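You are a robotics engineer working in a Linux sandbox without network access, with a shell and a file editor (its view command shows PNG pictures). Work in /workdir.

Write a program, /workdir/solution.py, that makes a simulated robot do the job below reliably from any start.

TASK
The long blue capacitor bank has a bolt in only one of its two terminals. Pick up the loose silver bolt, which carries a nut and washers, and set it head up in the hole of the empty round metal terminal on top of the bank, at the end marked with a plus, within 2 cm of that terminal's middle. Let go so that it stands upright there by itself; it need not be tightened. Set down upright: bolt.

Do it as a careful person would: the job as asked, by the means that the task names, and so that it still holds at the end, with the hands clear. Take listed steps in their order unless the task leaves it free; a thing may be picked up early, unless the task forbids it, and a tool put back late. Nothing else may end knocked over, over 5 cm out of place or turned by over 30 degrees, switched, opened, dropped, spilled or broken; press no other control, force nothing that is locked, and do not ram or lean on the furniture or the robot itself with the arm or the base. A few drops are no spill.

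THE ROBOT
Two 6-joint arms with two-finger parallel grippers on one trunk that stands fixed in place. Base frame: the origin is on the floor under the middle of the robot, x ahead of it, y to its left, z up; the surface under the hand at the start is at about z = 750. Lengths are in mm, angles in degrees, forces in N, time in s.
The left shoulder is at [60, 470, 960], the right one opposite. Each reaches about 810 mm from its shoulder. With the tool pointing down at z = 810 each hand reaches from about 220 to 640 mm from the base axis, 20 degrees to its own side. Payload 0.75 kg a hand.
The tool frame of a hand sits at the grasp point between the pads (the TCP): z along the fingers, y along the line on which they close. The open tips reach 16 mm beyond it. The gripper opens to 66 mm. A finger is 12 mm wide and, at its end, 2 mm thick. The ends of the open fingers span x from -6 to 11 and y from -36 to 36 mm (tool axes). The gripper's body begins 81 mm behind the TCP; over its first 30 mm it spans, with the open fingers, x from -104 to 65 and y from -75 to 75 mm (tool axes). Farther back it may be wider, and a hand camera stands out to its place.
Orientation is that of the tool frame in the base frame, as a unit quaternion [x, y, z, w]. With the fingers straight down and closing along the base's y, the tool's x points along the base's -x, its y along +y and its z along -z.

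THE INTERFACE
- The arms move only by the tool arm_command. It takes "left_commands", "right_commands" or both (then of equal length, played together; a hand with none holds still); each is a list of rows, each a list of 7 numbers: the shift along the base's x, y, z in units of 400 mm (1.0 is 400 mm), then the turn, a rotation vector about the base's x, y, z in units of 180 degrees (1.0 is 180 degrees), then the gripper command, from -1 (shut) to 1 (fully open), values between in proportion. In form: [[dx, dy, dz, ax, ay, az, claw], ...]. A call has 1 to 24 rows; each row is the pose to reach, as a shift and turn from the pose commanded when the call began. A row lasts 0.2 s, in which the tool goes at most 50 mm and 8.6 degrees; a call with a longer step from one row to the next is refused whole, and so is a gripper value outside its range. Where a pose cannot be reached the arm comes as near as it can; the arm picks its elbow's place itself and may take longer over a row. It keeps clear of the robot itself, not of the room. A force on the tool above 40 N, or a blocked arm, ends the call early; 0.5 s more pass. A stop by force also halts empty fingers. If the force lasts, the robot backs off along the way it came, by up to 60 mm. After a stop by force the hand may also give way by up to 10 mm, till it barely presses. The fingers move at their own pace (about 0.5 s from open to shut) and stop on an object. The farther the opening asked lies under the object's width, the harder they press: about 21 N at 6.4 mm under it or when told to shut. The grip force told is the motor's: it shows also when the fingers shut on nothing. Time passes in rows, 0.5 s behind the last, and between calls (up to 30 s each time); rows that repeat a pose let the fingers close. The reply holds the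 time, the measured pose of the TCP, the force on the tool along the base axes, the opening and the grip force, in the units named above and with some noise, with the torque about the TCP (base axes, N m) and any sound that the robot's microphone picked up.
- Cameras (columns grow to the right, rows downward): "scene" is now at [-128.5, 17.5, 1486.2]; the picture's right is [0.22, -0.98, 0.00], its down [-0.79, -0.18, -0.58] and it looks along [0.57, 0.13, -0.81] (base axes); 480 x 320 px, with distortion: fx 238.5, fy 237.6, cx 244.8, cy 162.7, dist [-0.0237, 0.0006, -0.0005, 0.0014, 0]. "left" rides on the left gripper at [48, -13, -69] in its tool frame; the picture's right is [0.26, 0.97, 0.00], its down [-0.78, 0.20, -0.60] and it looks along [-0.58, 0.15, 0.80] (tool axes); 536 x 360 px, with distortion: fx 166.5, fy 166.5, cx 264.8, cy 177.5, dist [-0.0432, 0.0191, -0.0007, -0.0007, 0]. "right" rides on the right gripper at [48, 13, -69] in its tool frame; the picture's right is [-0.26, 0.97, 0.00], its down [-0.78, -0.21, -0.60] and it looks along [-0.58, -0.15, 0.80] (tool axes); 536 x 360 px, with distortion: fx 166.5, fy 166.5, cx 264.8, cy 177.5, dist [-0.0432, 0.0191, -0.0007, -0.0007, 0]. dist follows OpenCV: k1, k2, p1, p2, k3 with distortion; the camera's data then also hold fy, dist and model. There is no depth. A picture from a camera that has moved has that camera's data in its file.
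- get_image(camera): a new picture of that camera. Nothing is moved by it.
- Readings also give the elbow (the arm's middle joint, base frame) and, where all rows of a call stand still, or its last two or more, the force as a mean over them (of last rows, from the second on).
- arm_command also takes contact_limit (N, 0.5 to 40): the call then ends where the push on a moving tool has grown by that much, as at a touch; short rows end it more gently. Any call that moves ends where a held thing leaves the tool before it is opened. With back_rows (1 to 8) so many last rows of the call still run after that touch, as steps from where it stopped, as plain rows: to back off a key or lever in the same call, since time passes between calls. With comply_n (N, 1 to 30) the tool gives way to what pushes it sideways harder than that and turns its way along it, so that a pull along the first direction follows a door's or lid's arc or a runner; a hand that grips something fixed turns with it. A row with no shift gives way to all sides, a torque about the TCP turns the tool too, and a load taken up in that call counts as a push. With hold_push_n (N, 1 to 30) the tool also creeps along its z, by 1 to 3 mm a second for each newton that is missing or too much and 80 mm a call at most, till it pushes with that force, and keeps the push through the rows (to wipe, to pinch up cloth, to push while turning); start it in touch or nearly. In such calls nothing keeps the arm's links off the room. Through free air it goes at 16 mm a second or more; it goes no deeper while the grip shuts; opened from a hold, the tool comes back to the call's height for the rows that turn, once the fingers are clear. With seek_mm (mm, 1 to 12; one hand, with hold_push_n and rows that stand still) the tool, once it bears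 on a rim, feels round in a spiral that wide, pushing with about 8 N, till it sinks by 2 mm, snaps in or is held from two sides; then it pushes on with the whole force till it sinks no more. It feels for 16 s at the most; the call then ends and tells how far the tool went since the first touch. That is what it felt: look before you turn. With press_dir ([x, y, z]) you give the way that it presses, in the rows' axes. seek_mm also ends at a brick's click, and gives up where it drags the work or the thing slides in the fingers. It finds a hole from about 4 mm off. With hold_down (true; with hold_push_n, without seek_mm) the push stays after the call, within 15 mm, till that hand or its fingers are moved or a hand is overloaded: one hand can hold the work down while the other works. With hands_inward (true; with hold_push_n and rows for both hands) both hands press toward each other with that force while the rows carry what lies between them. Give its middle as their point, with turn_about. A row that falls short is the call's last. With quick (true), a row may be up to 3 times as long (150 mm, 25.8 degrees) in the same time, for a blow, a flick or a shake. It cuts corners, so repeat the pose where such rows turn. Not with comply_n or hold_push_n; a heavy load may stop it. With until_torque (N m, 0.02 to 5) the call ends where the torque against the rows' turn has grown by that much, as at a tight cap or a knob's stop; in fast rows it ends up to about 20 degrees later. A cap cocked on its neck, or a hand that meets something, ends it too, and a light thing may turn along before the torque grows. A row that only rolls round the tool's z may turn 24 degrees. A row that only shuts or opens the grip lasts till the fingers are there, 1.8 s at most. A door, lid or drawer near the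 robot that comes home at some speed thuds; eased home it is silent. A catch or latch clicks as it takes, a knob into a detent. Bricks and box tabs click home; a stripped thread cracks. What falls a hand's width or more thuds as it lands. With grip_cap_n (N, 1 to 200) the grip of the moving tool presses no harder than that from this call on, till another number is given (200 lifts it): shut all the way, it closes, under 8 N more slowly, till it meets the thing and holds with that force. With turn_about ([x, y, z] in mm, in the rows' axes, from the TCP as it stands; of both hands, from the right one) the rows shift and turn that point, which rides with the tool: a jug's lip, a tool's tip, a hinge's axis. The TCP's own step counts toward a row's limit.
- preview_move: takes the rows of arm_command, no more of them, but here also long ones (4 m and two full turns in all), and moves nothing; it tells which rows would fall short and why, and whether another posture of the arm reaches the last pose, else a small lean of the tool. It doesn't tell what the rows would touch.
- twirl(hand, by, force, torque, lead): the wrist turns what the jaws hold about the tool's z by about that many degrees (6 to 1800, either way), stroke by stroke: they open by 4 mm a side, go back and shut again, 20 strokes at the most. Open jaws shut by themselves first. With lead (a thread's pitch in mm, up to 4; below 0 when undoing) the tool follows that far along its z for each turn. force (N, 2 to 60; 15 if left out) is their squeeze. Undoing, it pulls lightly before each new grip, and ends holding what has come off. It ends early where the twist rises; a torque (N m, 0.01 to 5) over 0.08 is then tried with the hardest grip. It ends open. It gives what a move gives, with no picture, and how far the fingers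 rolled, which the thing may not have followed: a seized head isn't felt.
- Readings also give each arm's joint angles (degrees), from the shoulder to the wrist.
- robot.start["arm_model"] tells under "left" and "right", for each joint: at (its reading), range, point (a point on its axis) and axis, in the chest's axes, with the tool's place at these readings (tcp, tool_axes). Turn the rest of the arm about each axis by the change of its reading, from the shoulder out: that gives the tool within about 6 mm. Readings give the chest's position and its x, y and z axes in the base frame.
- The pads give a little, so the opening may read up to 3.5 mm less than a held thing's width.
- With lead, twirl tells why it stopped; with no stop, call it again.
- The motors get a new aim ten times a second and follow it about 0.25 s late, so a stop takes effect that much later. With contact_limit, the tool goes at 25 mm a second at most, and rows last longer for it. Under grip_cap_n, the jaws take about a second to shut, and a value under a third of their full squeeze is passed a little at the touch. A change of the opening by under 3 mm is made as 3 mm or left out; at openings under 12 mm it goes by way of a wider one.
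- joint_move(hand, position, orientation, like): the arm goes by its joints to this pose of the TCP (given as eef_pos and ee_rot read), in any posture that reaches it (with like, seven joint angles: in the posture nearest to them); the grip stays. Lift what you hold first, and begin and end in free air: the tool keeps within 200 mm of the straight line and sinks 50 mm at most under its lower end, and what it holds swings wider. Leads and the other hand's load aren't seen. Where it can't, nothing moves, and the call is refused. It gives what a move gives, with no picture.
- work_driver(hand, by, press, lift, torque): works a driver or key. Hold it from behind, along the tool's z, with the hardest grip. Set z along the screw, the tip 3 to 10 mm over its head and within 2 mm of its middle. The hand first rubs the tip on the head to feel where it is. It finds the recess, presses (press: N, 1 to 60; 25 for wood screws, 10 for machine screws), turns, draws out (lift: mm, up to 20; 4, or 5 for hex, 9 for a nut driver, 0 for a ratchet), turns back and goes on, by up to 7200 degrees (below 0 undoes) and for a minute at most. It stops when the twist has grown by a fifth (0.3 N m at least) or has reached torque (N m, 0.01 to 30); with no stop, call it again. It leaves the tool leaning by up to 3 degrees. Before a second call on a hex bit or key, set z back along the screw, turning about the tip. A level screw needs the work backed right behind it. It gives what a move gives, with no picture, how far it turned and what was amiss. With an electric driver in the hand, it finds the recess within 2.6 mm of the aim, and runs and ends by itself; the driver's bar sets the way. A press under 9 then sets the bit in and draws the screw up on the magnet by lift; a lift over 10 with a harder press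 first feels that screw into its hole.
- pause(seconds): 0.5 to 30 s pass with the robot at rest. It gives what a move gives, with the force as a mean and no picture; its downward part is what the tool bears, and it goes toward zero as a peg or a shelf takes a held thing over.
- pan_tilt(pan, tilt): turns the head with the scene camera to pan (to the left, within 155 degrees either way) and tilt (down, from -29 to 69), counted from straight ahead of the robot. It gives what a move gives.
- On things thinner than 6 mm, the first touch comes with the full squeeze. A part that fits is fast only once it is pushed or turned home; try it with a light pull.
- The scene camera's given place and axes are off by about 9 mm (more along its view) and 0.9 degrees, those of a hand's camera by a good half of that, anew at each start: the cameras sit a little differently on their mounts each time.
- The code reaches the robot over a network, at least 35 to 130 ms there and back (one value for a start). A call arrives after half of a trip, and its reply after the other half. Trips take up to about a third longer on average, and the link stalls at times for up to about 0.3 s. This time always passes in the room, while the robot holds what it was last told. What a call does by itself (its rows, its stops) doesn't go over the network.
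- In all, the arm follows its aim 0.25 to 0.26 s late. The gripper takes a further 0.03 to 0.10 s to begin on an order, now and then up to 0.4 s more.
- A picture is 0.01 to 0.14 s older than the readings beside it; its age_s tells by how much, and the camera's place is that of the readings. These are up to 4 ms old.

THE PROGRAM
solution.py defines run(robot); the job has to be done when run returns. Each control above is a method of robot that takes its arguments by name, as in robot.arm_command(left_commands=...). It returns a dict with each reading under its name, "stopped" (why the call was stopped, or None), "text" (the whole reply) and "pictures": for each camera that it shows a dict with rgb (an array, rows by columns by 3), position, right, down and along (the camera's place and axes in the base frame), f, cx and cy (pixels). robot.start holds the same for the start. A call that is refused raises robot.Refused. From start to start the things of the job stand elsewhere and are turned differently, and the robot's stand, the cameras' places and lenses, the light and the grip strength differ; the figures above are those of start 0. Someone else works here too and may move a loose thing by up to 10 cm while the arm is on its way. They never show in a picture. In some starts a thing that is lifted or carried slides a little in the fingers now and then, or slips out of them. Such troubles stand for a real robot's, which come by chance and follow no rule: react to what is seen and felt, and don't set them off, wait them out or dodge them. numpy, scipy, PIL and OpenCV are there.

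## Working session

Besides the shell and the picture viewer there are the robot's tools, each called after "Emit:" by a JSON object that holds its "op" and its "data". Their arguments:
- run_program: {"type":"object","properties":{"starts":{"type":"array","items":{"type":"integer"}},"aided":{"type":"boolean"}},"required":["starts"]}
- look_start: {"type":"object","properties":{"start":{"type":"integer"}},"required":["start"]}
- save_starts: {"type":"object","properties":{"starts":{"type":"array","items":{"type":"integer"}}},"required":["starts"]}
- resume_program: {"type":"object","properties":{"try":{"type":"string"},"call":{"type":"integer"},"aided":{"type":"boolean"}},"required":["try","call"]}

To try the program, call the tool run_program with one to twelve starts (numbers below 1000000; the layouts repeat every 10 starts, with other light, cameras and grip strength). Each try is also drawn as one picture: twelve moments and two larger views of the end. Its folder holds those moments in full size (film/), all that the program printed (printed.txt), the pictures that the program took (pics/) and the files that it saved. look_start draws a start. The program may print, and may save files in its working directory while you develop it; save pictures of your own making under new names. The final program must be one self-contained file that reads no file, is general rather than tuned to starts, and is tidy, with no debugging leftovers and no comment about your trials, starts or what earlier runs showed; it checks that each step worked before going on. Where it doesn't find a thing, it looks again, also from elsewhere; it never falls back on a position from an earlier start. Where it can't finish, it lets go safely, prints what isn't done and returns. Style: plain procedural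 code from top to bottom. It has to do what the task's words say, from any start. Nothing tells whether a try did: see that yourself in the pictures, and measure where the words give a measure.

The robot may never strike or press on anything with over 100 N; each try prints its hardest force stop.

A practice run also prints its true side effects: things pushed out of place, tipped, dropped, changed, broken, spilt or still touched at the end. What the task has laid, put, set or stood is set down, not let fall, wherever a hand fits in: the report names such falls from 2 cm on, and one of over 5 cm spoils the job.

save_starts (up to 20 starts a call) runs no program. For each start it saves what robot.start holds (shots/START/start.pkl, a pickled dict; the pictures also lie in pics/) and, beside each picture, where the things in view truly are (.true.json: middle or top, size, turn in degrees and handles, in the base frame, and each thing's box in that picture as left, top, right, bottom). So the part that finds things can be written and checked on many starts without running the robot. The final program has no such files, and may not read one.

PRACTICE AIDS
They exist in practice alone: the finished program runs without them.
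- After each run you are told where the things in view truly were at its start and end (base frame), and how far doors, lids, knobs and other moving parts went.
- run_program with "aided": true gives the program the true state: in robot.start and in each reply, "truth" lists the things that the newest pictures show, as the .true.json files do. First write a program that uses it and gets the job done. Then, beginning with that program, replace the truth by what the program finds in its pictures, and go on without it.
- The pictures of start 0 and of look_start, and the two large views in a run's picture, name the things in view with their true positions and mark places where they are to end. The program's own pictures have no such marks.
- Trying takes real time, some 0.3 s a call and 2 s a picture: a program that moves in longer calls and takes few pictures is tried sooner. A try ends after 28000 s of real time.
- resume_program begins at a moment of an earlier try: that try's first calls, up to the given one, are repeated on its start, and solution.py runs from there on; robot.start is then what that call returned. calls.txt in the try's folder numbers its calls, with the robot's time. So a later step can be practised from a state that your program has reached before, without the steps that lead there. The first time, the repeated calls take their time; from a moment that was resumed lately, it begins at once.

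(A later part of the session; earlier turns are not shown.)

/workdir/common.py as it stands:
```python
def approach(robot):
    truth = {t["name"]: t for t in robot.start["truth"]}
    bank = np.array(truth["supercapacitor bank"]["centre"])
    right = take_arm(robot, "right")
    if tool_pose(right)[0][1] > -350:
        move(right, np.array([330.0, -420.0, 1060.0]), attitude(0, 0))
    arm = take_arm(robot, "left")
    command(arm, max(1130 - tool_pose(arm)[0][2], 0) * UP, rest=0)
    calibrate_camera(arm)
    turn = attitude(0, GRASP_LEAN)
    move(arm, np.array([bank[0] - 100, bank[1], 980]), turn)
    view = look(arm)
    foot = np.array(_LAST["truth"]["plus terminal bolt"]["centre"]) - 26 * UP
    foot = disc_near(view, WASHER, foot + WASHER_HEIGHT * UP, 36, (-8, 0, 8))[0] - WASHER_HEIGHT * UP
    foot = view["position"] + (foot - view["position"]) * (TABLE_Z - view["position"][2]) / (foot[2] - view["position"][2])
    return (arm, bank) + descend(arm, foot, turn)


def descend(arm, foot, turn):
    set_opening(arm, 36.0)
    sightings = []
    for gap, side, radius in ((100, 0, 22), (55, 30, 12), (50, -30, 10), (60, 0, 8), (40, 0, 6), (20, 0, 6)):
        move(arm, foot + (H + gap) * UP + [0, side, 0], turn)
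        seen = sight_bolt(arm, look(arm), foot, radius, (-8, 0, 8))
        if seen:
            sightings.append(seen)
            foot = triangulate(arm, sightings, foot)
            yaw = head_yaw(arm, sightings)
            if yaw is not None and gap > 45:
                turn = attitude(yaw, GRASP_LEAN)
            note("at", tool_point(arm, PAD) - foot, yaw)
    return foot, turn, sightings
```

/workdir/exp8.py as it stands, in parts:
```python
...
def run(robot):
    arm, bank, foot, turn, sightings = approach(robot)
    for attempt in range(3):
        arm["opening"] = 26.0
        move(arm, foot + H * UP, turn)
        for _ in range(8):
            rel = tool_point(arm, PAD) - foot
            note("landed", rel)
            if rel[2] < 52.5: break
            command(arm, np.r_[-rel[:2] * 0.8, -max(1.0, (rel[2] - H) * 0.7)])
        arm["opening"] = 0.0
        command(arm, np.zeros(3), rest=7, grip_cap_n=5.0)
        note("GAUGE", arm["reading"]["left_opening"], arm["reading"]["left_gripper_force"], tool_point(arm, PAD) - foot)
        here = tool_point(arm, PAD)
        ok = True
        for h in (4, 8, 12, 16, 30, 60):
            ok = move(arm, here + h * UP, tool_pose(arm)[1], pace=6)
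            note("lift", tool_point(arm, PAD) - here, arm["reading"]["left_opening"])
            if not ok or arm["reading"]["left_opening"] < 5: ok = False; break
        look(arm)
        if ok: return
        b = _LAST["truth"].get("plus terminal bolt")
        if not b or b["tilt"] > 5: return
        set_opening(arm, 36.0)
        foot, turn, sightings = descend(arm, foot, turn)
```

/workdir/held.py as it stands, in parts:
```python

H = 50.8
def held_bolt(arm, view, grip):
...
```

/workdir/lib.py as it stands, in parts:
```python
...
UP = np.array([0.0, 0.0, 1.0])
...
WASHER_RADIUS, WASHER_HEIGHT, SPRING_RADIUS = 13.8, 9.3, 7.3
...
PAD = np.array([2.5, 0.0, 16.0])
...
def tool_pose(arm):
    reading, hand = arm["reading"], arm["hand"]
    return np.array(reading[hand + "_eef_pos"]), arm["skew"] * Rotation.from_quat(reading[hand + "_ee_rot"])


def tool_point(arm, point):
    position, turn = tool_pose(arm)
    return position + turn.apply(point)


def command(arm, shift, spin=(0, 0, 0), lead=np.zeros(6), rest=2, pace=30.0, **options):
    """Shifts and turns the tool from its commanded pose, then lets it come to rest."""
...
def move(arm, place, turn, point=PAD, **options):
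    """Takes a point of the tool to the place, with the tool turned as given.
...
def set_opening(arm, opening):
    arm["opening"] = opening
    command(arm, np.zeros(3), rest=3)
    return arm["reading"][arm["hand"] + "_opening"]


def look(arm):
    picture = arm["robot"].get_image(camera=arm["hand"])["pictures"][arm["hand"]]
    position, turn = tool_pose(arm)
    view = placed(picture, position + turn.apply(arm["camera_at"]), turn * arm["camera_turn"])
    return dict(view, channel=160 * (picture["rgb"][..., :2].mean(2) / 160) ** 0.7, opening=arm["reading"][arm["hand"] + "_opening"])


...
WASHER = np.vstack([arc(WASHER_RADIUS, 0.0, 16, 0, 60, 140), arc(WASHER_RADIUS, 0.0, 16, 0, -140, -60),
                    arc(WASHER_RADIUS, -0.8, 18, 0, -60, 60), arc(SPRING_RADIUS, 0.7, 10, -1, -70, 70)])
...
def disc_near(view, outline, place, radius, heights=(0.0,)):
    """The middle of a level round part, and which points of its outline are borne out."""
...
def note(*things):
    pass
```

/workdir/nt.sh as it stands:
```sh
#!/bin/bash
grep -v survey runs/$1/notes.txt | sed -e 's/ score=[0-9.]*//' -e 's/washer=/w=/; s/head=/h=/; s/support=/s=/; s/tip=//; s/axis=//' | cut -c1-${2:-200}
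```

Emit:
{"op": "run_program", "data": {"starts": [11,12,15,16], "aided": true}}

```text
start 11: the program ran to its end; ended at 43 s after 31 calls; force stops 0; side effects: plus bolt is still touched; picture: runs/022_start11/film.png
truly, at the start (base frame, mm): plus terminal bolt middle [302.0, -20.0, 776.0], turned -111.0 degrees; supercapacitor bank middle [385.0, 49.0, 821.0], turned -82.0 degrees; minus terminal bolt middle [409.0, -117.0, 919.0], turned -82.0 degrees; minus terminal nut middle [409.0, -117.0, 900.0], turned to 90.0 degrees (shut 0.0, open 12470.0); minus terminal washer middle [409.0, -117.0, 894.0], slid to -0.0 (shut 0.0, open 43.0); plus terminal nut middle [302.0, -20.0, 765.0], turned to 90.0 degrees (shut 0.0, open 7862.0); plus terminal washer middle [302.0, -20.0, 758.0], slid to -0.2 (shut 0.0, open 27.0); pliers handle middle [317.0, -197.0, 756.0], turned to 5.0 degrees (shut 0.0, open 34.0); pliers middle [338.0, -199.0, 756.0], turned 81.0 degrees; adapter minus wire middle [480.0, 66.0, 752.0]; black meter lead middle [516.0, 22.0, 762.0]; red meter lead middle [518.0, 43.0, 764.0]; adapter plus wire middle [464.0, 140.0, 754.0]; red banana plug middle [554.0, -49.0, 783.0], turned -97.0 degrees; black banana plug middle [551.0, -68.0, 783.0], turned -97.0 degrees; hand fan middle [296.0, 428.0, 831.0], turned 51.0 degrees
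truly, at the end (base frame, mm): plus terminal bolt middle [303.0, -22.0, 836.0], turned -111.0 degrees; supercapacitor bank middle [385.0, 49.0, 821.0], turned -82.0 degrees; plus terminal nut middle [303.0, -22.0, 825.0], turned to 90.0 degrees (shut 0.0, open 7862.0); plus spring washer middle [303.0, -22.0, 821.0], slid to 0.3 (shut 0.0, open 28.0); plus terminal washer middle [303.0, -22.0, 819.0], slid to -0.2 (shut 0.0, open 27.0); minus terminal washer middle [409.0, -117.0, 894.0], slid to -0.0 (shut 0.0, open 43.0); minus spring washer middle [409.0, -117.0, 896.0], slid to 0.3 (shut 0.0, open 44.0); minus terminal nut middle [409.0, -117.0, 900.0], turned to 90.0 degrees (shut 0.0, open 12470.0); minus terminal bolt middle [409.0, -117.0, 919.0], turned -82.0 degrees; pliers handle middle [317.0, -197.0, 756.0], turned to 5.0 degrees (shut 0.0, open 34.0); pliers middle [338.0, -199.0, 756.0], turned 81.0 degrees; black meter lead middle [516.0, 22.0, 762.0]; red meter lead middle [518.0, 43.0, 764.0]; red clip lead middle [501.0, 140.0, 758.0]; black alligator clip middle [409.0, -257.0, 756.0], turned 138.0 degrees; black alligator clip lever middle [402.0, -260.0, 756.0], turned to -0.0 degrees (shut 0.0, open 38.0)
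truly, parts that move: minus terminal nut turns from 0 (shut) to 12470 (open) degrees: 90 at the start, 90 to 90 on the way, 90 at the end; minus terminal washer slides from 0 (shut) to 43 (open) mm: -0 at the start, -0 to -0 on the way, -0 at the end; plus terminal nut turns from 0 (shut) to 7862 (open) degrees: 90 at the start, 90 to 90 on the way, 90 at the end; plus terminal washer slides from 0 (shut) to 27 (open) mm: -0.2 at the start, -0.2 to -0.2 on the way, -0.2 at the end; pliers handle turns from 0 (shut) to 34 (open) degrees: 5 at the start, 5 to 5 on the way, 5 at the end; black alligator clip lever turns from 0 (shut) to 38 (open) degrees: -0 at the start, -0 to -0 on the way, -0 at the end; fan button slides from 0 (shut) to 2 (open) mm: -0 at the start, -0 to -0 on the way, -0 at the end; plus spring washer slides from 0 (shut) to 28 (open) mm: 0.3 at the start, 0.3 to 0.3 on the way, 0.3 at the end

start 12: the program ran to its end; ended at 42 s after 31 calls; force stops 0; side effects: plus bolt is still touched; picture: runs/022_start12/film.png
truly, at the start (base frame, mm): plus terminal bolt middle [302.0, 42.0, 776.0], turned -154.0 degrees; supercapacitor bank middle [385.0, 49.0, 821.0], turned -82.0 degrees; minus terminal bolt middle [409.0, -117.0, 919.0], turned -82.0 degrees; minus terminal nut middle [409.0, -117.0, 900.0], turned to 90.0 degrees (shut 0.0, open 12470.0); minus terminal washer middle [409.0, -117.0, 894.0], slid to -0.0 (shut 0.0, open 43.0); plus terminal nut middle [302.0, 42.0, 765.0], turned to 90.0 degrees (shut 0.0, open 7862.0); plus terminal washer middle [302.0, 42.0, 758.0], slid to -0.2 (shut 0.0, open 27.0); pliers handle middle [317.0, -197.0, 756.0], turned to 5.0 degrees (shut 0.0, open 34.0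); pliers middle [338.0, -199.0, 756.0], turned 81.0 degrees; adapter minus wire middle [480.0, 66.0, 752.0]; hand fan middle [296.0, 428.0, 831.0], turned 51.0 degrees; black meter lead middle [516.0, 22.0, 762.0]; red meter lead middle [518.0, 43.0, 764.0]; adapter plus wire middle [464.0, 140.0, 754.0]; red banana plug middle [554.0, -49.0, 783.0], turned -97.0 degrees; black banana plug middle [551.0, -68.0, 783.0], turned -97.0 degrees
truly, at the end (base frame, mm): plus terminal bolt middle [303.0, 41.0, 834.0], turned -155.0 degrees; supercapacitor bank middle [385.0, 49.0, 821.0], turned -82.0 degrees; plus terminal nut middle [303.0, 40.0, 823.0], turned to 90.0 degrees (shut 0.0, open 7862.0); plus spring washer middle [303.0, 40.0, 819.0], slid to 0.3 (shut 0.0, open 28.0); plus terminal washer middle [303.0, 40.0, 817.0], slid to -0.2 (shut 0.0, open 27.0); minus terminal washer middle [409.0, -117.0, 894.0], slid to -0.0 (shut 0.0, open 43.0); minus terminal nut middle [409.0, -117.0, 900.0], turned to 90.0 degrees (shut 0.0, open 12470.0); minus terminal bolt middle [409.0, -117.0, 919.0], turned -82.0 degrees; adapter minus wire middle [480.0, 66.0, 752.0]; adapter plus wire middle [464.0, 140.0, 754.0]; black meter lead middle [516.0, 22.0, 762.0]; red meter lead middle [518.0, 43.0, 764.0]; red clip lead middle [501.0, 140.0, 758.0]; pliers handle middle [317.0, -197.0, 756.0], turned to 5.0 degrees (shut 0.0, open 34.0); pliers middle [338.0, -199.0, 756.0], turned 81.0 degrees; red alligator clip middle [473.0, 225.0, 756.0], turned -15.0 degrees
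truly, parts that move: minus terminal nut turns from 0 (shut) to 12470 (open) degrees: 90 at the start, 90 to 90 on the way, 90 at the end; minus terminal washer slides from 0 (shut) to 43 (open) mm: -0 at the start, -0 to -0 on the way, -0 at the end; plus terminal nut turns from 0 (shut) to 7862 (open) degrees: 90 at the start, 90 to 90 on the way, 90 at the end; plus terminal washer slides from 0 (shut) to 27 (open) mm: -0.2 at the start, -0.2 to -0.2 on the way, -0.2 at the end; pliers handle turns from 0 (shut) to 34 (open) degrees: 5 at the start, 5 to 5 on the way, 5 at the end; black alligator clip lever turns from 0 (shut) to 38 (open) degrees: -0 at the start, -0 to -0 on the way, -0 at the end; fan button slides from 0 (shut) to 2 (open) mm: -0 at the start, -0 to -0 on the way, -0 at the end; red alligator clip lever turns from 0 (shut) to 38 (open) degrees: -0 at the start, -0 to -0 on the way, -0 at the end

start 15: the program ran to its end; ended at 41 s after 31 calls; force stops 0; side effects: plus bolt tipped; picture: runs/022_start15/film.png
truly, at the start (base frame, mm): plus terminal bolt middle [340.0, -26.0, 776.0], turned 77.0 degrees; supercapacitor bank middle [435.0, 49.0, 821.0], turned -82.0 degrees; minus terminal bolt middle [459.0, -117.0, 919.0], turned -82.0 degrees; minus terminal nut middle [459.0, -117.0, 900.0], turned to 90.0 degrees (shut 0.0, open 12470.0); minus terminal washer middle [459.0, -117.0, 894.0], slid to -0.0 (shut 0.0, open 43.0); plus terminal nut middle [340.0, -26.0, 765.0], turned to 90.0 degrees (shut 0.0, open 7862.0); plus terminal washer middle [340.0, -26.0, 758.0], slid to -0.2 (shut 0.0, open 27.0); pliers handle middle [367.0, -197.0, 756.0], turned to 5.0 degrees (shut 0.0, open 34.0); pliers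 middle [388.0, -199.0, 756.0], turned 81.0 degrees; fan rotor middle [346.0, 428.0, 858.0], turned to -0.0 degrees (shut 0.0, open 360.0); hand fan middle [346.0, 428.0, 831.0], turned 51.0 degrees; black alligator clip lever middle [452.0, -260.0, 756.0], turned to -0.0 degrees (shut 0.0, open 38.0); black alligator clip middle [459.0, -257.0, 756.0], turned 138.0 degrees; adapter minus wire middle [530.0, 66.0, 752.0]; adapter plus wire middle [452.0, 322.0, 759.0]; red meter lead middle [568.0, 43.0, 764.0]
truly, at the end (base frame, mm): plus terminal bolt middle [381.0, -15.0, 762.0], turned 105.0 degrees; supercapacitor bank middle [435.0, 49.0, 821.0], turned -82.0 degrees; plus terminal washer middle [365.0, -18.0, 764.0], slid to 0.0 (shut 0.0, open 27.0); plus terminal nut middle [371.0, -17.0, 763.0], turned to 90.0 degrees (shut 0.0, open 7862.0); minus terminal washer middle [459.0, -117.0, 894.0], slid to -0.0 (shut 0.0, open 43.0); minus spring washer middle [459.0, -117.0, 896.0], slid to 0.3 (shut 0.0, open 44.0); minus terminal nut middle [459.0, -117.0, 900.0], turned to 90.0 degrees (shut 0.0, open 12470.0); minus terminal bolt middle [459.0, -117.0, 919.0], turned -82.0 degrees; pliers handle middle [367.0, -197.0, 756.0], turned to 5.0 degrees (shut 0.0, open 34.0); pliers middle [388.0, -199.0, 756.0], turned 81.0 degrees; black meter lead middle [566.0, 22.0, 762.0]; red meter lead middle [568.0, 43.0, 764.0]; adapter plus wire middle [514.0, 140.0, 754.0]; black alligator clip middle [459.0, -257.0, 756.0], turned 138.0 degrees; black alligator clip lever middle [452.0, -260.0, 756.0], turned to -0.0 degrees (shut 0.0, open 38.0); red clip lead middle [551.0, 140.0, 758.0]
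truly, parts that move: minus terminal nut turns from 0 (shut) to 12470 (open) degrees: 90 at the start, 90 to 90 on the way, 90 at the end; minus terminal washer slides from 0 (shut) to 43 (open) mm: -0 at the start, -0 to -0 on the way, -0 at the end; plus terminal nut turns from 0 (shut) to 7862 (open) degrees: 90 at the start, 90 to 90 on the way, 90 at the end; plus terminal washer slides from 0 (shut) to 27 (open) mm: -0.2 at the start, -0.2 to 0 on the way, 0 at the end; pliers handle turns from 0 (shut) to 34 (open) degrees: 5 at the start, 5 to 5 on the way, 5 at the end; fan rotor turns from 0 (shut) to 360 (open) degrees: -0 at the start, -0 to -0 on the way, -0 at the end; black alligator clip lever turns from 0 (shut) to 38 (open) degrees: -0 at the start, -0 to -0 on the way, -0 at the end; multimeter range dial turns from 0 (shut) to 180 (open) degrees: 54 at the start, 54 to 54 on the way, 54 at the end

start 16: the program ran to its end; ended at 40 s after 31 calls; force stops 0; side effects: plus bolt is still touched; picture: runs/022_start16/film.png
truly, at the start (base frame, mm): plus terminal bolt middle [237.0, -31.0, 776.0], turned 100.0 degrees; supercapacitor bank middle [335.0, 49.0, 821.0], turned -82.0 degrees; minus terminal bolt middle [359.0, -117.0, 919.0], turned -82.0 degrees; minus terminal washer middle [359.0, -117.0, 894.0], slid to -0.0 (shut 0.0, open 43.0); plus terminal washer middle [237.0, -31.0, 758.0], slid to -0.2 (shut 0.0, open 27.0); fan rotor middle [246.0, 428.0, 858.0], turned to -0.0 degrees (shut 0.0, open 360.0); power adapter middle [486.0, 322.0, 791.0], turned -115.0 degrees; adapter minus wire middle [430.0, 66.0, 752.0]; hand fan middle [246.0, 428.0, 831.0], turned 51.0 degrees; black meter lead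 middle [466.0, 22.0, 762.0]; red tape marker middle [355.0, 368.0, 776.0], turned -91.0 degrees; red meter lead middle [468.0, 43.0, 764.0]; adapter plus wire middle [369.0, 392.0, 779.0]; red banana plug middle [504.0, -49.0, 783.0], turned -97.0 degrees; black banana plug middle [501.0, -68.0, 783.0], turned -97.0 degrees; adapter plus wire middle [352.0, 322.0, 759.0]
truly, at the end (base frame, mm): plus terminal bolt middle [237.0, -32.0, 835.0], turned 100.0 degrees; supercapacitor bank middle [335.0, 49.0, 821.0], turned -82.0 degrees; plus terminal nut middle [237.0, -32.0, 824.0], turned to 90.0 degrees (shut 0.0, open 7862.0); plus spring washer middle [237.0, -32.0, 820.0], slid to 0.3 (shut 0.0, open 28.0); plus terminal washer middle [237.0, -32.0, 818.0], slid to -0.2 (shut 0.0, open 27.0); minus terminal washer middle [359.0, -117.0, 894.0], slid to -0.0 (shut 0.0, open 43.0); minus spring washer middle [359.0, -117.0, 896.0], slid to 0.3 (shut 0.0, open 44.0); minus terminal nut middle [359.0, -117.0, 900.0], turned to 90.0 degrees (shut 0.0, open 12470.0); minus terminal bolt middle [359.0, -117.0, 919.0], turned -82.0 degrees; pliers handle middle [267.0, -197.0, 756.0], turned to 5.0 degrees (shut 0.0, open 34.0); pliers middle [288.0, -199.0, 756.0], turned 81.0 degrees; adapter minus wire middle [430.0, 66.0, 752.0]; black meter lead middle [466.0, 22.0, 762.0]; red meter lead middle [468.0, 43.0, 764.0]; adapter plus wire middle [414.0, 140.0, 754.0]; black alligator clip middle [359.0, -257.0, 756.0], turned 138.0 degrees
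truly, parts that move: minus terminal washer slides from 0 (shut) to 43 (open) mm: -0 at the start, -0 to -0 on the way, -0 at the end; plus terminal washer slides from 0 (shut) to 27 (open) mm: -0.2 at the start, -0.2 to -0.2 on the way, -0.2 at the end; fan rotor turns from 0 (shut) to 360 (open) degrees: -0 at the start, -0 to -0 on the way, -0 at the end; red alligator clip lever turns from 0 (shut) to 38 (open) degrees: -0 at the start, -0 to -0 on the way, -0 at the end; black alligator clip lever turns from 0 (shut) to 38 (open) degrees: -0 at the start, -0 to -0 on the way, -0 at the end; pliers handle turns from 0 (shut) to 34 (open) degrees: 5 at the start, 5 to 5 on the way, 5 at the end; plus terminal nut turns from 0 (shut) to 7862 (open) degrees: 90 at the start, 90 to 90 on the way, 90 at the end; plus spring washer slides from 0 (shut) to 28 (open) mm: 0.3 at the start, 0.3 to 0.3 on the way, 0.3 at the end
```

```bash
cd /workdir && for r in $(ls runs | tail -4); do echo == $r; ./nt.sh $r 110| grep -A1 -E "GAUGE|lift|STOP|heard" | grep -v -e "TEXT stop" -e '^--'; done
```

```text
== 022_start11
#24 v8 GAUGE 12.7 3.6 [-0.702 -0.241 49.0]
#25 v8 lift [-0.102 0.103 -0.000] 12.7
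#26 v8 lift [-1.2 2.3 3.1] 12.7
#27 v8 lift [0.303 -2.0 14.0] 12.7
#28 v8 lift [-0.396 -0.015 13.5] 12.7
#29 v8 lift [-0.543 0.077 28.2] 12.7
#30 v8 lift [0.557 -2.0 60.5] 12.7
#31 v8    truth [[303.0 -22.0 836.0] 1 [810.0 862.0]] [[0.010 -0.020 1.0] -0.200]
== 022_start12
#24 v8 GAUGE 12.6 6.8 [0.864 1.3 48.9]
#25 v8 lift [-1.2 2.9 0.181] 12.6
#26 v8 lift [0.937 -0.991 6.5] 12.6
#27 v8 lift [1.2 -1.9 11.6] 12.6
#28 v8 lift [0.598 0.465 16.4] 12.6
#29 v8 lift [-2.9 -0.990 28.3] 12.6
#30 v8 lift [1.1 -1.3 59.3] 12.6
#31 v8    truth [[303.0 41.0 834.0] 2 [808.0 860.0]] [[-0.010 0.040 1.0] -0.200]
== 022_start15
#24 v8 GAUGE 15.6 3.3 [0.468 0.147 49.1]
#25 v8 lift [-0.596 0.513 2.8] 12.5
#26 v8 lift [-0.387 0.616 7.3] 12.5
#27 v8 lift [0.997 -0.554 10.8] 12.5
#28 v8 lift [0.074 0.842 9.5] 12.5
#29 v8 lift [0.142 -0.671 31.3] 12.5
#30 v8 STOPPED stopped in row 7 (left hand): the held thing left the tool; the commanded pose is now the measu
#30 v8 lift [0.789 -1.1 59.5] 0.000
#31 v8    truth [[381.0 -15.0 762.0] 98 [746.0 777.0]] [[0.970 0.190 -0.130] 0.000]
== 022_start16
#24 v8 GAUGE 12.7 5.6 [-2.0 0.341 47.9]
#25 v8 lift [0.042 0.001 3.3] 12.7
#26 v8 lift [0.249 0.829 5.6] 12.7
#27 v8 lift [0.223 0.428 8.8] 12.7
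#28 v8 lift [0.627 0.193 14.0] 12.7
#29 v8 lift [0.225 -1.6 30.5] 12.7
#30 v8 lift [0.026 -1.8 59.6] 12.7
#31 v8    truth [[237.0 -32.0 835.0] 1 [809.0 861.0]] [[0.010 -0.020 1.0] -0.200]
```

```bash
cd /workdir && python - <<'E'
s=open('exp8.py').read()
s=s.replace('''        here = tool_point(arm, PAD)
''','''        if bank[0] > 360:
            for _ in range(3):
                command(arm, -2.5 * UP)
                note("lift seat", arm["reading"]["left_opening"], tool_point(arm, PAD) - foot, arm["reading"]["left_force"])
            arm["ways"] = arm["ways"] * 1.5
        here = tool_point(arm, PAD)
''').replace("(4, 8, 12, 16, 30, 60)","(6, 14, 30, 60, 200)").replace("pace=6)","pace=6 if h < 50 else 30)")
open('exp8.py','w').write(s)
E
cat lib.py common.py exp8.py shim.py > solution.py; python -c "import solution"
```

```text
(no output)
```

Emit:
{"op": "run_program", "data": {"starts": [10,11,12,14], "aided": true}}

```text
start 10: the program ran to its end; ended at 37 s after 29 calls; force stops 0; side effects: plus bolt is still touched; picture: runs/023_start10/film.png
truly, at the start (base frame, mm): supercapacitor bank middle [335.0, 49.0, 821.0], turned -82.0 degrees; fan rotor middle [246.0, 428.0, 858.0], turned to -0.0 degrees (shut 0.0, open 360.0); hand fan middle [246.0, 428.0, 831.0], turned 51.0 degrees; load resistor middle [380.0, -430.0, 757.0], turned -78.0 degrees; test lamp middle [500.0, -450.0, 771.0], turned -98.0 degrees; glass fuse middle [470.0, -535.0, 753.0], turned -65.0 degrees; adapter plus wire middle [369.0, 392.0, 779.0]; red tape marker middle [355.0, 369.0, 776.0], turned -91.0 degrees; spanner middle [270.0, -500.0, 754.0], turned -82.0 degrees; ceramic fuse middle [510.0, -547.0, 753.0], turned -105.0 degrees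; marker pen middle [370.0, -640.0, 759.0], turned 7.0 degrees; power adapter middle [486.0, 322.0, 791.0], turned -115.0 degrees; power strip middle [427.0, 374.0, 766.0], turned -115.0 degrees; adapter plus wire middle [352.0, 322.0, 759.0]; fan stand middle [246.0, 428.0, 763.0], turned 51.0 degrees; nine-volt battery middle [620.0, -415.0, 774.0], turned -80.0 degrees
truly, at the end (base frame, mm): plus terminal bolt middle [254.0, 101.0, 976.0], turned -129.0 degrees; supercapacitor bank middle [335.0, 49.0, 821.0], turned -82.0 degrees; plus terminal nut middle [254.0, 101.0, 965.0], turned to 90.0 degrees (shut 0.0, open 7862.0); plus spring washer middle [254.0, 102.0, 961.0], slid to 0.3 (shut 0.0, open 28.0); plus terminal washer middle [254.0, 102.0, 958.0], slid to -0.2 (shut 0.0, open 27.0); minus terminal bolt middle [359.0, -117.0, 919.0], turned -82.0 degrees; minus terminal nut middle [359.0, -117.0, 900.0], turned to 90.0 degrees (shut 0.0, open 12470.0); minus spring washer middle [359.0, -117.0, 896.0], slid to 0.3 (shut 0.0, open 44.0); minus terminal washer middle [359.0, -117.0, 894.0], slid to -0.0 (shut 0.0, open 43.0); load resistor middle [380.0, -430.0, 757.0], turned -78.0 degrees; test lamp middle [500.0, -450.0, 771.0], turned -98.0 degrees; glass fuse middle [470.0, -535.0, 753.0], turned -65.0 degrees; spanner middle [270.0, -500.0, 754.0], turned -82.0 degrees; ceramic fuse middle [510.0, -547.0, 753.0], turned -105.0 degrees; adapter minus wire middle [430.0, 66.0, 752.0]; marker pen middle [370.0, -640.0, 759.0], turned 7.0 degrees
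truly, parts that move: fan rotor turns from 0 (shut) to 360 (open) degrees: -0 at the start, -0 to -0 on the way, -0 at the end; black alligator clip lever turns from 0 (shut) to 38 (open) degrees: -0 at the start, -0 to -0 on the way, -0 at the end; pliers handle turns from 0 (shut) to 34 (open) degrees: 5 at the start, 5 to 5 on the way, 5 at the end; plus terminal nut turns from 0 (shut) to 7862 (open) degrees: 90 at the start, 90 to 90 on the way, 90 at the end; plus terminal washer slides from 0 (shut) to 27 (open) mm: -0.2 at the start, -0.2 to -0.2 on the way, -0.2 at the end; plus spring washer slides from 0 (shut) to 28 (open) mm: 0.3 at the start, 0.3 to 0.3 on the way, 0.3 at the end; minus spring washer slides from 0 (shut) to 44 (open) mm: 0.3 at the start, 0.3 to 0.3 on the way, 0.3 at the end; minus terminal washer slides from 0 (shut) to 43 (open) mm: -0 at the start, -0 to -0 on the way, -0 at the end

start 11: the program ran to its end; ended at 44 s after 33 calls; force stops 0; side effects: plus bolt is still touched; picture: runs/023_start11/film.png
truly, at the start (base frame, mm): plus terminal bolt middle [302.0, -20.0, 776.0], turned -111.0 degrees; supercapacitor bank middle [385.0, 49.0, 821.0], turned -82.0 degrees; minus terminal bolt middle [409.0, -117.0, 919.0], turned -82.0 degrees; minus terminal nut middle [409.0, -117.0, 900.0], turned to 90.0 degrees (shut 0.0, open 12470.0); minus terminal washer middle [409.0, -117.0, 894.0], slid to -0.0 (shut 0.0, open 43.0); plus terminal nut middle [302.0, -20.0, 765.0], turned to 90.0 degrees (shut 0.0, open 7862.0); plus terminal washer middle [302.0, -20.0, 758.0], slid to -0.2 (shut 0.0, open 27.0); pliers handle middle [317.0, -197.0, 756.0], turned to 5.0 degrees (shut 0.0, open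 34.0); pliers middle [338.0, -199.0, 756.0], turned 81.0 degrees; adapter minus wire middle [480.0, 66.0, 752.0]; black meter lead middle [516.0, 22.0, 762.0]; red meter lead middle [518.0, 43.0, 764.0]; adapter plus wire middle [464.0, 140.0, 754.0]; red banana plug middle [554.0, -49.0, 783.0], turned -97.0 degrees; black banana plug middle [551.0, -68.0, 783.0], turned -97.0 degrees; hand fan middle [296.0, 428.0, 831.0], turned 51.0 degrees
truly, at the end (base frame, mm): plus terminal bolt middle [305.0, -25.0, 996.0], turned -110.0 degrees; supercapacitor bank middle [385.0, 49.0, 821.0], turned -82.0 degrees; plus terminal nut middle [305.0, -25.0, 985.0], turned to 90.0 degrees (shut 0.0, open 7862.0); plus spring washer middle [305.0, -25.0, 981.0], slid to 0.3 (shut 0.0, open 28.0); plus terminal washer middle [305.0, -25.0, 978.0], slid to -0.2 (shut 0.0, open 27.0); minus terminal bolt middle [409.0, -117.0, 919.0], turned -82.0 degrees; minus terminal nut middle [409.0, -117.0, 900.0], turned to 90.0 degrees (shut 0.0, open 12470.0); minus spring washer middle [409.0, -117.0, 896.0], slid to 0.3 (shut 0.0, open 44.0); minus terminal washer middle [409.0, -117.0, 894.0], slid to -0.0 (shut 0.0, open 43.0); pliers handle middle [317.0, -197.0, 756.0], turned to 5.0 degrees (shut 0.0, open 34.0); pliers middle [338.0, -199.0, 756.0], turned 81.0 degrees; load resistor middle [430.0, -430.0, 757.0], turned -78.0 degrees; spanner middle [320.0, -500.0, 754.0], turned -82.0 degrees; black meter lead middle [516.0, 22.0, 762.0]; red meter lead middle [518.0, 43.0, 764.0]; red banana plug middle [554.0, -49.0, 783.0], turned -97.0 degrees
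truly, parts that move: minus terminal nut turns from 0 (shut) to 12470 (open) degrees: 90 at the start, 90 to 90 on the way, 90 at the end; minus terminal washer slides from 0 (shut) to 43 (open) mm: -0 at the start, -0 to -0 on the way, -0 at the end; plus terminal nut turns from 0 (shut) to 7862 (open) degrees: 90 at the start, 90 to 90 on the way, 90 at the end; plus terminal washer slides from 0 (shut) to 27 (open) mm: -0.2 at the start, -0.2 to -0.2 on the way, -0.2 at the end; pliers handle turns from 0 (shut) to 34 (open) degrees: 5 at the start, 5 to 5 on the way, 5 at the end; black alligator clip lever turns from 0 (shut) to 38 (open) degrees: -0 at the start, -0 to -0 on the way, -0 at the end; fan button slides from 0 (shut) to 2 (open) mm: -0 at the start, -0 to -0 on the way, -0 at the end; plus spring washer slides from 0 (shut) to 28 (open) mm: 0.3 at the start, 0.3 to 0.3 on the way, 0.3 at the end

start 12: the program ran to its end; ended at 96 s after 77 calls; force stops 0; side effects: plus bolt tipped; plus bolt was dropped, not set down; picture: runs/023_start12/film.png
truly, at the start (base frame, mm): plus terminal bolt middle [302.0, 42.0, 776.0], turned -154.0 degrees; supercapacitor bank middle [385.0, 49.0, 821.0], turned -82.0 degrees; minus terminal bolt middle [409.0, -117.0, 919.0], turned -82.0 degrees; minus terminal nut middle [409.0, -117.0, 900.0], turned to 90.0 degrees (shut 0.0, open 12470.0); minus terminal washer middle [409.0, -117.0, 894.0], slid to -0.0 (shut 0.0, open 43.0); plus terminal nut middle [302.0, 42.0, 765.0], turned to 90.0 degrees (shut 0.0, open 7862.0); plus terminal washer middle [302.0, 42.0, 758.0], slid to -0.2 (shut 0.0, open 27.0); pliers handle middle [317.0, -197.0, 756.0], turned to 5.0 degrees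 (shut 0.0, open 34.0); pliers middle [338.0, -199.0, 756.0], turned 81.0 degrees; adapter minus wire middle [480.0, 66.0, 752.0]; hand fan middle [296.0, 428.0, 831.0], turned 51.0 degrees; black meter lead middle [516.0, 22.0, 762.0]; red meter lead middle [518.0, 43.0, 764.0]; adapter plus wire middle [464.0, 140.0, 754.0]; red banana plug middle [554.0, -49.0, 783.0], turned -97.0 degrees; black banana plug middle [551.0, -68.0, 783.0], turned -97.0 degrees
truly, at the end (base frame, mm): plus terminal bolt middle [160.0, 113.0, 57.0], turned 147.0 degrees; supercapacitor bank middle [385.0, 49.0, 821.0], turned -82.0 degrees; minus terminal washer middle [409.0, -117.0, 894.0], slid to -0.0 (shut 0.0, open 43.0); minus spring washer middle [409.0, -117.0, 896.0], slid to 0.3 (shut 0.0, open 44.0); minus terminal nut middle [409.0, -117.0, 900.0], turned to 90.0 degrees (shut 0.0, open 12470.0); adapter minus wire middle [480.0, 66.0, 752.0]; minus terminal bolt middle [409.0, -117.0, 919.0], turned -82.0 degrees; adapter plus wire middle [464.0, 140.0, 754.0]; black meter lead middle [516.0, 22.0, 762.0]; red meter lead middle [518.0, 43.0, 764.0]; red clip lead middle [501.0, 140.0, 758.0]; pliers handle middle [317.0, -197.0, 756.0], turned to 5.0 degrees (shut 0.0, open 34.0); pliers middle [338.0, -199.0, 756.0], turned 81.0 degrees; red alligator clip middle [473.0, 225.0, 756.0], turned -15.0 degrees; tied hank of adapter cord middle [514.0, 175.0, 758.0], turned -90.0 degrees; red probe lead middle [571.0, 157.0, 755.0]
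truly, parts that move: minus terminal nut turns from 0 (shut) to 12470 (open) degrees: 90 at the start, 90 to 90 on the way, 90 at the end; minus terminal washer slides from 0 (shut) to 43 (open) mm: -0 at the start, -0 to -0 on the way, -0 at the end; plus terminal nut turns from 0 (shut) to 7862 (open) degrees: 90 at the start, 90 to 90 on the way, 90 at the end; plus terminal washer slides from 0 (shut) to 27 (open) mm: -0.2 at the start, -0.2 to -0.2 on the way, -0.2 at the end; pliers handle turns from 0 (shut) to 34 (open) degrees: 5 at the start, 5 to 5 on the way, 5 at the end; black alligator clip lever turns from 0 (shut) to 38 (open) degrees: -0 at the start, -0 to -0 on the way, -0 at the end; fan button slides from 0 (shut) to 2 (open) mm: -0 at the start, -0 to -0 on the way, -0 at the end; red alligator clip lever turns from 0 (shut) to 38 (open) degrees: -0 at the start, -0 to -0 on the way, -0 at the end

start 14: the program ran to its end; ended at 39 s after 30 calls; force stops 0; side effects: plus bolt is still touched; picture: runs/023_start14/film.png
truly, at the start (base frame, mm): plus terminal bolt middle [237.0, -12.0, 776.0], turned -113.0 degrees; supercapacitor bank middle [335.0, 49.0, 821.0], turned -82.0 degrees; minus terminal bolt middle [359.0, -117.0, 919.0], turned -82.0 degrees; minus terminal nut middle [359.0, -117.0, 900.0], turned to 90.0 degrees (shut 0.0, open 12470.0); minus terminal washer middle [359.0, -117.0, 894.0], slid to -0.0 (shut 0.0, open 43.0); plus terminal nut middle [237.0, -12.0, 765.0], turned to 90.0 degrees (shut 0.0, open 7862.0); plus terminal washer middle [237.0, -12.0, 758.0], slid to -0.2 (shut 0.0, open 27.0); pliers handle middle [267.0, -197.0, 756.0], turned to 5.0 degrees (shut 0.0, open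 34.0); pliers middle [288.0, -199.0, 756.0], turned 81.0 degrees; black banana plug middle [501.0, -68.0, 783.0], turned -97.0 degrees; red banana plug middle [504.0, -49.0, 783.0], turned -97.0 degrees; black meter lead middle [466.0, 22.0, 762.0]; adapter minus wire middle [430.0, 66.0, 752.0]; red meter lead middle [468.0, 43.0, 764.0]; fan rotor middle [246.0, 428.0, 858.0], turned to -0.0 degrees (shut 0.0, open 360.0); adapter plus wire middle [414.0, 140.0, 754.0]
truly, at the end (base frame, mm): plus terminal bolt middle [239.0, -18.0, 982.0], turned -115.0 degrees; supercapacitor bank middle [335.0, 49.0, 821.0], turned -82.0 degrees; plus terminal nut middle [239.0, -18.0, 972.0], turned to 90.0 degrees (shut 0.0, open 7862.0); plus spring washer middle [239.0, -18.0, 967.0], slid to 0.3 (shut 0.0, open 28.0); plus terminal washer middle [239.0, -18.0, 965.0], slid to -0.2 (shut 0.0, open 27.0); minus terminal bolt middle [359.0, -117.0, 919.0], turned -82.0 degrees; minus terminal nut middle [359.0, -117.0, 900.0], turned to 90.0 degrees (shut 0.0, open 12470.0); minus spring washer middle [359.0, -117.0, 896.0], slid to 0.3 (shut 0.0, open 44.0); minus terminal washer middle [359.0, -117.0, 894.0], slid to -0.0 (shut 0.0, open 43.0); pliers handle middle [267.0, -197.0, 756.0], turned to 5.0 degrees (shut 0.0, open 34.0); pliers middle [288.0, -199.0, 756.0], turned 81.0 degrees; load resistor middle [380.0, -430.0, 757.0], turned -78.0 degrees; adapter minus wire middle [430.0, 66.0, 752.0]; black meter lead middle [466.0, 22.0, 762.0]; red meter lead middle [468.0, 43.0, 764.0]; spanner middle [270.0, -500.0, 754.0], turned -82.0 degrees
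truly, parts that move: minus terminal nut turns from 0 (shut) to 12470 (open) degrees: 90 at the start, 90 to 90 on the way, 90 at the end; minus terminal washer slides from 0 (shut) to 43 (open) mm: -0 at the start, -0 to -0 on the way, -0 at the end; plus terminal nut turns from 0 (shut) to 7862 (open) degrees: 90 at the start, 90 to 90 on the way, 90 at the end; plus terminal washer slides from 0 (shut) to 27 (open) mm: -0.2 at the start, -0.2 to -0.2 on the way, -0.2 at the end; pliers handle turns from 0 (shut) to 34 (open) degrees: 5 at the start, 5 to 5 on the way, 5 at the end; fan rotor turns from 0 (shut) to 360 (open) degrees: -0 at the start, -0 to -0 on the way, -0 at the end; black alligator clip lever turns from 0 (shut) to 38 (open) degrees: -0 at the start, -0 to -0 on the way, -0 at the end; red alligator clip lever turns from 0 (shut) to 38 (open) degrees: -0 at the start, -0 to -0 on the way, -0 at the end
```

```bash
cd /workdir && for r in $(ls runs | tail -4); do echo == $r; ./nt.sh $r 110| grep -A1 -E "GAUGE|lift|STOP|heard" | grep -v -e "TEXT stop" -e '^--'; done
```

```text
== 023_start10
#23 v8 GAUGE 12.8 4.5 [-2.0 0.134 48.0]
#24 v8 lift [0.195 1.1 4.0] 12.8
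#25 v8 lift [0.192 0.561 13.7] 12.8
#26 v8 lift [0.265 -1.1 29.5] 12.8
#27 v8 lift [-0.208 -1.0 59.8] 12.8
#28 v8 lift [2.6 -6.7 200.6] 12.8
#29 v8    truth [[254.0 101.0 976.0] 1 [950.0 1002.0]] [[-0.010 -0.020 1.0] -0.200]
== 023_start11
#24 v8 GAUGE 12.7 3.6 [-0.237 0.369 49.9]
#25 v8 lift seat 12.7 [-0.137 0.269 49.7] [-1.4 2.2 7.0]
#26 v8 lift seat 12.7 [-0.032 -0.563 49.1] [0.700 -4.2 9.8]
#27 v8 lift seat 12.7 [0.173 -0.794 48.9] [0.300 -0.400 12.0]
#28 v8 lift [0.004 -1.0 2.2] 12.7
#29 v8 lift [-1.3 2.3 4.2] 12.7
#30 v8 lift [0.199 -1.5 30.1] 12.7
#31 v8 lift [0.399 -2.0 59.5] 12.7
#32 v8 lift [2.2 -5.7 219.7] 12.7
#33 v8    truth [[305.0 -25.0 996.0] 0 [970.0 1021.0]] [[0.000 0.000 1.0] -0.200]
== 023_start12
#24 v8 GAUGE 12.6 5.5 [0.524 0.539 50.2]
#25 v8 lift seat 12.6 [0.555 0.433 50.2] [-3.0 6.4 7.0]
#26 v8 lift seat 12.6 [0.655 -0.367 50.0] [-3.2 5.9 8.2]
#27 v8 lift seat 12.6 [1.5 -1.0 48.4] [-4.2 6.8 10.0]
#28 v8 lift [-1.0 0.055 -0.114] 12.6
#29 v8 lift [-0.968 0.463 10.6] 12.6
#30 v8 lift [0.432 -1.5 28.8] 12.6
#31 v8 STOPPED stopped in row 4 (left hand): the held thing left the tool; the commanded pose is now the measu
#31 v8 lift [0.562 -1.8 61.0] 0.000
#32 v8    truth [[301.0 43.0 776.0] 1 [750.0 802.0]] [[0.020 0.010 1.0] -0.200]
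#48 v15 GAUGE 12.6 4.9 [-0.161 1.4 48.4]
#49 v15 lift seat 12.6 [-0.261 1.1 48.6] [-2.6 3.0 6.7]
#50 v15 lift seat 12.6 [-0.109 -0.158 48.1] [-3.1 6.3 10.2]
#51 v15 lift seat 12.6 [0.512 -1.3 48.0] [-5.0 9.5 12.6]
#52 v15 lift [-0.158 -0.558 1.5] 12.6
#53 v15 STOPPED stopped in row 5 (left hand): the held thing left the tool; the commanded pose is now the meas
#53 v15 lift [0.063 -0.314 8.9] 0.000
#54 v15    truth [[299.0 45.0 776.0] 0 [750.0 802.0]] [[0.000 0.000 1.0] -0.200]
#70 v22 GAUGE 12.6 5.6 [-1.6 1.3 48.8]
#71 v22 lift seat 12.6 [-1.4 0.191 48.5] [-0.200 -0.300 8.5]
#72 v22 lift seat 12.6 [-1.3 -0.346 48.3] [-0.200 -0.700 8.9]
#73 v22 lift seat 12.6 [-0.934 -1.1 48.3] [-1.9 1.2 11.8]
#74 v22 lift [-1.1 1.9 -0.120] 12.6
#75 v22 lift [-0.378 0.291 8.4] 12.6
#76 v22 STOPPED stopped in row 6 (left hand): the held thing left the tool; the commanded pose is now the meas
#76 v22 TEXT heard: thud
#76 v22 lift [0.544 -1.1 31.6] 0.000
#77 v22    truth [[158.0 113.0 57.0] 98 [45.0 70.0]] None
== 023_start14
#24 v8 GAUGE 12.6 5.5 [-0.335 0.137 49.5]
#25 v8 lift [-0.756 1.1 2.1] 12.6
#26 v8 lift [-0.810 1.2 8.7] 12.6
#27 v8 lift [0.494 -1.6 30.9] 12.6
#28 v8 lift [0.794 -1.9 60.1] 12.6
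#29 v8 lift [1.1 -6.7 206.4] 12.6
#30 v8    truth [[239.0 -18.0 982.0] 0 [957.0 1008.0]] [[0.000 0.010 1.0] -0.200]
```

```bash
cd /workdir && cp held.py exp9.py && sed -i 's/^H = 50.8/H = 43.0/' exp9.py && sed -i 's/turn = attitude(yaw, GRASP_LEAN)/pass/; s/    turn = attitude(0, GRASP_LEAN)/    turn = attitude(8, GRASP_LEAN)/' common.py && cat >> exp9.py <<'E'
def run(robot):
    arm, bank, foot, turn, sightings = approach(robot)
    arm["opening"] = 30.0
    move(arm, foot + H * UP, turn)
    for _ in range(24):
        rel = tool_point(arm, PAD) - foot
        want = np.r_[turn.apply([0, 0, 1])[:2] * max(45 - rel[2], 0) * 0.5, 0]
        if np.hypot(*(rel - want)[:2]) > 2:
            command(arm, np.r_[-(rel - want)[:2] * 0.8, 0]); continue
        arm["opening"] = 0.0
        command(arm, np.zeros(3), rest=7, grip_cap_n=3.0)
        position, now = tool_pose(arm)
        note("GAUGE", arm["reading"]["left_opening"], arm["reading"]["left_gripper_force"], tool_point(arm, PAD) - foot, "flange", now.inv().apply(foot + 45.5 * UP - position))
        look(arm)
        set_opening(arm, 30.0)
        w, b = disc_near(look(arm), WASHER, foot + WASHER_HEIGHT * UP, 5)
        if b.mean() < 0.5: break
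        cam = tool_point(arm, arm["camera_at"])
        w = cam + (w - cam) * (foot[2] + WASHER_HEIGHT - cam[2]) / (w[2] - cam[2])
        foot = w - WASHER_HEIGHT * UP
        if rel[2] < 22: break
        command(arm, -2.2 * UP + np.r_[-(rel - want)[:2] * 0.5, 0])
    move(arm, foot + 150 * UP, turn)
E
cat lib.py common.py exp9.py shim.py > solution.py; python -c "import solution"
```

```text
(no output)
```

Emit:
{"op": "run_program", "data": {"starts": [15,11], "aided": true}}

```text
start 15: the program ran to its end; ended at 81 s after 63 calls; force stops 0; side effects: plus bolt tipped; picture: runs/024_start15/film.png
truly, at the start (base frame, mm): plus terminal bolt middle [340.0, -26.0, 776.0], turned 77.0 degrees; supercapacitor bank middle [435.0, 49.0, 821.0], turned -82.0 degrees; minus terminal bolt middle [459.0, -117.0, 919.0], turned -82.0 degrees; minus terminal nut middle [459.0, -117.0, 900.0], turned to 90.0 degrees (shut 0.0, open 12470.0); minus terminal washer middle [459.0, -117.0, 894.0], slid to -0.0 (shut 0.0, open 43.0); plus terminal nut middle [340.0, -26.0, 765.0], turned to 90.0 degrees (shut 0.0, open 7862.0); plus terminal washer middle [340.0, -26.0, 758.0], slid to -0.2 (shut 0.0, open 27.0); pliers handle middle [367.0, -197.0, 756.0], turned to 5.0 degrees (shut 0.0, open 34.0); pliers middle [388.0, -199.0, 756.0], turned 81.0 degrees; fan rotor middle [346.0, 428.0, 858.0], turned to -0.0 degrees (shut 0.0, open 360.0); hand fan middle [346.0, 428.0, 831.0], turned 51.0 degrees; black alligator clip lever middle [452.0, -260.0, 756.0], turned to -0.0 degrees (shut 0.0, open 38.0); black alligator clip middle [459.0, -257.0, 756.0], turned 138.0 degrees; adapter minus wire middle [530.0, 66.0, 752.0]; adapter plus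 wire middle [452.0, 322.0, 759.0]; red meter lead middle [568.0, 43.0, 764.0]
truly, at the end (base frame, mm): plus terminal bolt middle [358.0, -27.0, 773.0], turned 81.0 degrees; supercapacitor bank middle [435.0, 49.0, 821.0], turned -82.0 degrees; minus terminal nut middle [459.0, -117.0, 900.0], turned to 90.0 degrees (shut 0.0, open 12470.0); minus terminal bolt middle [459.0, -117.0, 919.0], turned -82.0 degrees; minus terminal washer middle [459.0, -117.0, 894.0], slid to -0.0 (shut 0.0, open 43.0); plus terminal nut middle [351.0, -27.0, 764.0], turned to 90.0 degrees (shut 0.0, open 7862.0); plus spring washer middle [348.0, -27.0, 761.0], slid to 0.3 (shut 0.0, open 28.0); plus terminal washer middle [347.0, -27.0, 759.0], slid to 0.0 (shut 0.0, open 27.0); pliers handle middle [367.0, -197.0, 756.0], turned to 5.0 degrees (shut 0.0, open 34.0); pliers middle [388.0, -199.0, 756.0], turned 81.0 degrees; black meter lead middle [566.0, 22.0, 762.0]; red meter lead middle [568.0, 43.0, 764.0]; adapter plus wire middle [514.0, 140.0, 754.0]; black alligator clip middle [459.0, -257.0, 756.0], turned 138.0 degrees; black alligator clip lever middle [452.0, -260.0, 756.0], turned to -0.0 degrees (shut 0.0, open 38.0); red clip lead middle [551.0, 140.0, 758.0]
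truly, parts that move: minus terminal nut turns from 0 (shut) to 12470 (open) degrees: 90 at the start, 90 to 90 on the way, 90 at the end; minus terminal washer slides from 0 (shut) to 43 (open) mm: -0 at the start, -0 to -0 on the way, -0 at the end; plus terminal nut turns from 0 (shut) to 7862 (open) degrees: 90 at the start, 90 to 90 on the way, 90 at the end; plus terminal washer slides from 0 (shut) to 27 (open) mm: -0.2 at the start, -0.2 to 0 on the way, 0 at the end; pliers handle turns from 0 (shut) to 34 (open) degrees: 5 at the start, 5 to 5 on the way, 5 at the end; fan rotor turns from 0 (shut) to 360 (open) degrees: -0 at the start, -0 to -0 on the way, -0 at the end; black alligator clip lever turns from 0 (shut) to 38 (open) degrees: -0 at the start, -0 to -0 on the way, -0 at the end; minus spring washer slides from 0 (shut) to 44 (open) mm: 0.3 at the start, 0.3 to 0.3 on the way, 0.3 at the end

start 11: the program ran to its end; ended at 102 s after 74 calls; force stops 0; side effects: none; picture: runs/024_start11/film.png
truly, at the start (base frame, mm): plus terminal bolt middle [302.0, -20.0, 776.0], turned -111.0 degrees; supercapacitor bank middle [385.0, 49.0, 821.0], turned -82.0 degrees; minus terminal bolt middle [409.0, -117.0, 919.0], turned -82.0 degrees; minus terminal nut middle [409.0, -117.0, 900.0], turned to 90.0 degrees (shut 0.0, open 12470.0); minus terminal washer middle [409.0, -117.0, 894.0], slid to -0.0 (shut 0.0, open 43.0); plus terminal nut middle [302.0, -20.0, 765.0], turned to 90.0 degrees (shut 0.0, open 7862.0); plus terminal washer middle [302.0, -20.0, 758.0], slid to -0.2 (shut 0.0, open 27.0); pliers handle middle [317.0, -197.0, 756.0], turned to 5.0 degrees (shut 0.0, open 34.0); pliers middle [338.0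, -199.0, 756.0], turned 81.0 degrees; adapter minus wire middle [480.0, 66.0, 752.0]; black meter lead middle [516.0, 22.0, 762.0]; red meter lead middle [518.0, 43.0, 764.0]; adapter plus wire middle [464.0, 140.0, 754.0]; red banana plug middle [554.0, -49.0, 783.0], turned -97.0 degrees; black banana plug middle [551.0, -68.0, 783.0], turned -97.0 degrees; hand fan middle [296.0, 428.0, 831.0], turned 51.0 degrees
truly, at the end (base frame, mm): plus terminal bolt middle [304.0, -21.0, 776.0], turned -114.0 degrees; supercapacitor bank middle [385.0, 49.0, 821.0], turned -82.0 degrees; minus terminal nut middle [409.0, -117.0, 900.0], turned to 90.0 degrees (shut 0.0, open 12470.0); minus spring washer middle [409.0, -117.0, 896.0], slid to 0.3 (shut 0.0, open 44.0); minus terminal washer middle [409.0, -117.0, 894.0], slid to -0.0 (shut 0.0, open 43.0); minus terminal bolt middle [409.0, -117.0, 919.0], turned -82.0 degrees; plus terminal nut middle [304.0, -21.0, 765.0], turned to 90.0 degrees (shut 0.0, open 7862.0); plus spring washer middle [304.0, -21.0, 761.0], slid to 0.3 (shut 0.0, open 28.0); plus terminal washer middle [304.0, -21.0, 758.0], slid to -0.2 (shut 0.0, open 27.0); pliers handle middle [317.0, -197.0, 756.0], turned to 5.0 degrees (shut 0.0, open 34.0); pliers middle [338.0, -199.0, 756.0], turned 81.0 degrees; black meter lead middle [516.0, 22.0, 762.0]; red meter lead middle [518.0, 43.0, 764.0]; red banana plug middle [554.0, -49.0, 783.0], turned -97.0 degrees; black alligator clip middle [409.0, -257.0, 756.0], turned 138.0 degrees; black alligator clip lever middle [402.0, -260.0, 756.0], turned to -0.0 degrees (shut 0.0, open 38.0)
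truly, parts that move: minus terminal nut turns from 0 (shut) to 12470 (open) degrees: 90 at the start, 90 to 90 on the way, 90 at the end; minus terminal washer slides from 0 (shut) to 43 (open) mm: -0 at the start, -0 to -0 on the way, -0 at the end; plus terminal nut turns from 0 (shut) to 7862 (open) degrees: 90 at the start, 90 to 90 on the way, 90 at the end; plus terminal washer slides from 0 (shut) to 27 (open) mm: -0.2 at the start, -0.2 to -0.2 on the way, -0.2 at the end; pliers handle turns from 0 (shut) to 34 (open) degrees: 5 at the start, 5 to 5 on the way, 5 at the end; black alligator clip lever turns from 0 (shut) to 38 (open) degrees: -0 at the start, -0 to -0 on the way, -0 at the end; fan button slides from 0 (shut) to 2 (open) mm: -0 at the start, -0 to -0 on the way, -0 at the end; plus spring washer slides from 0 (shut) to 28 (open) mm: 0.3 at the start, 0.3 to 0.3 on the way, 0.3 at the end
```

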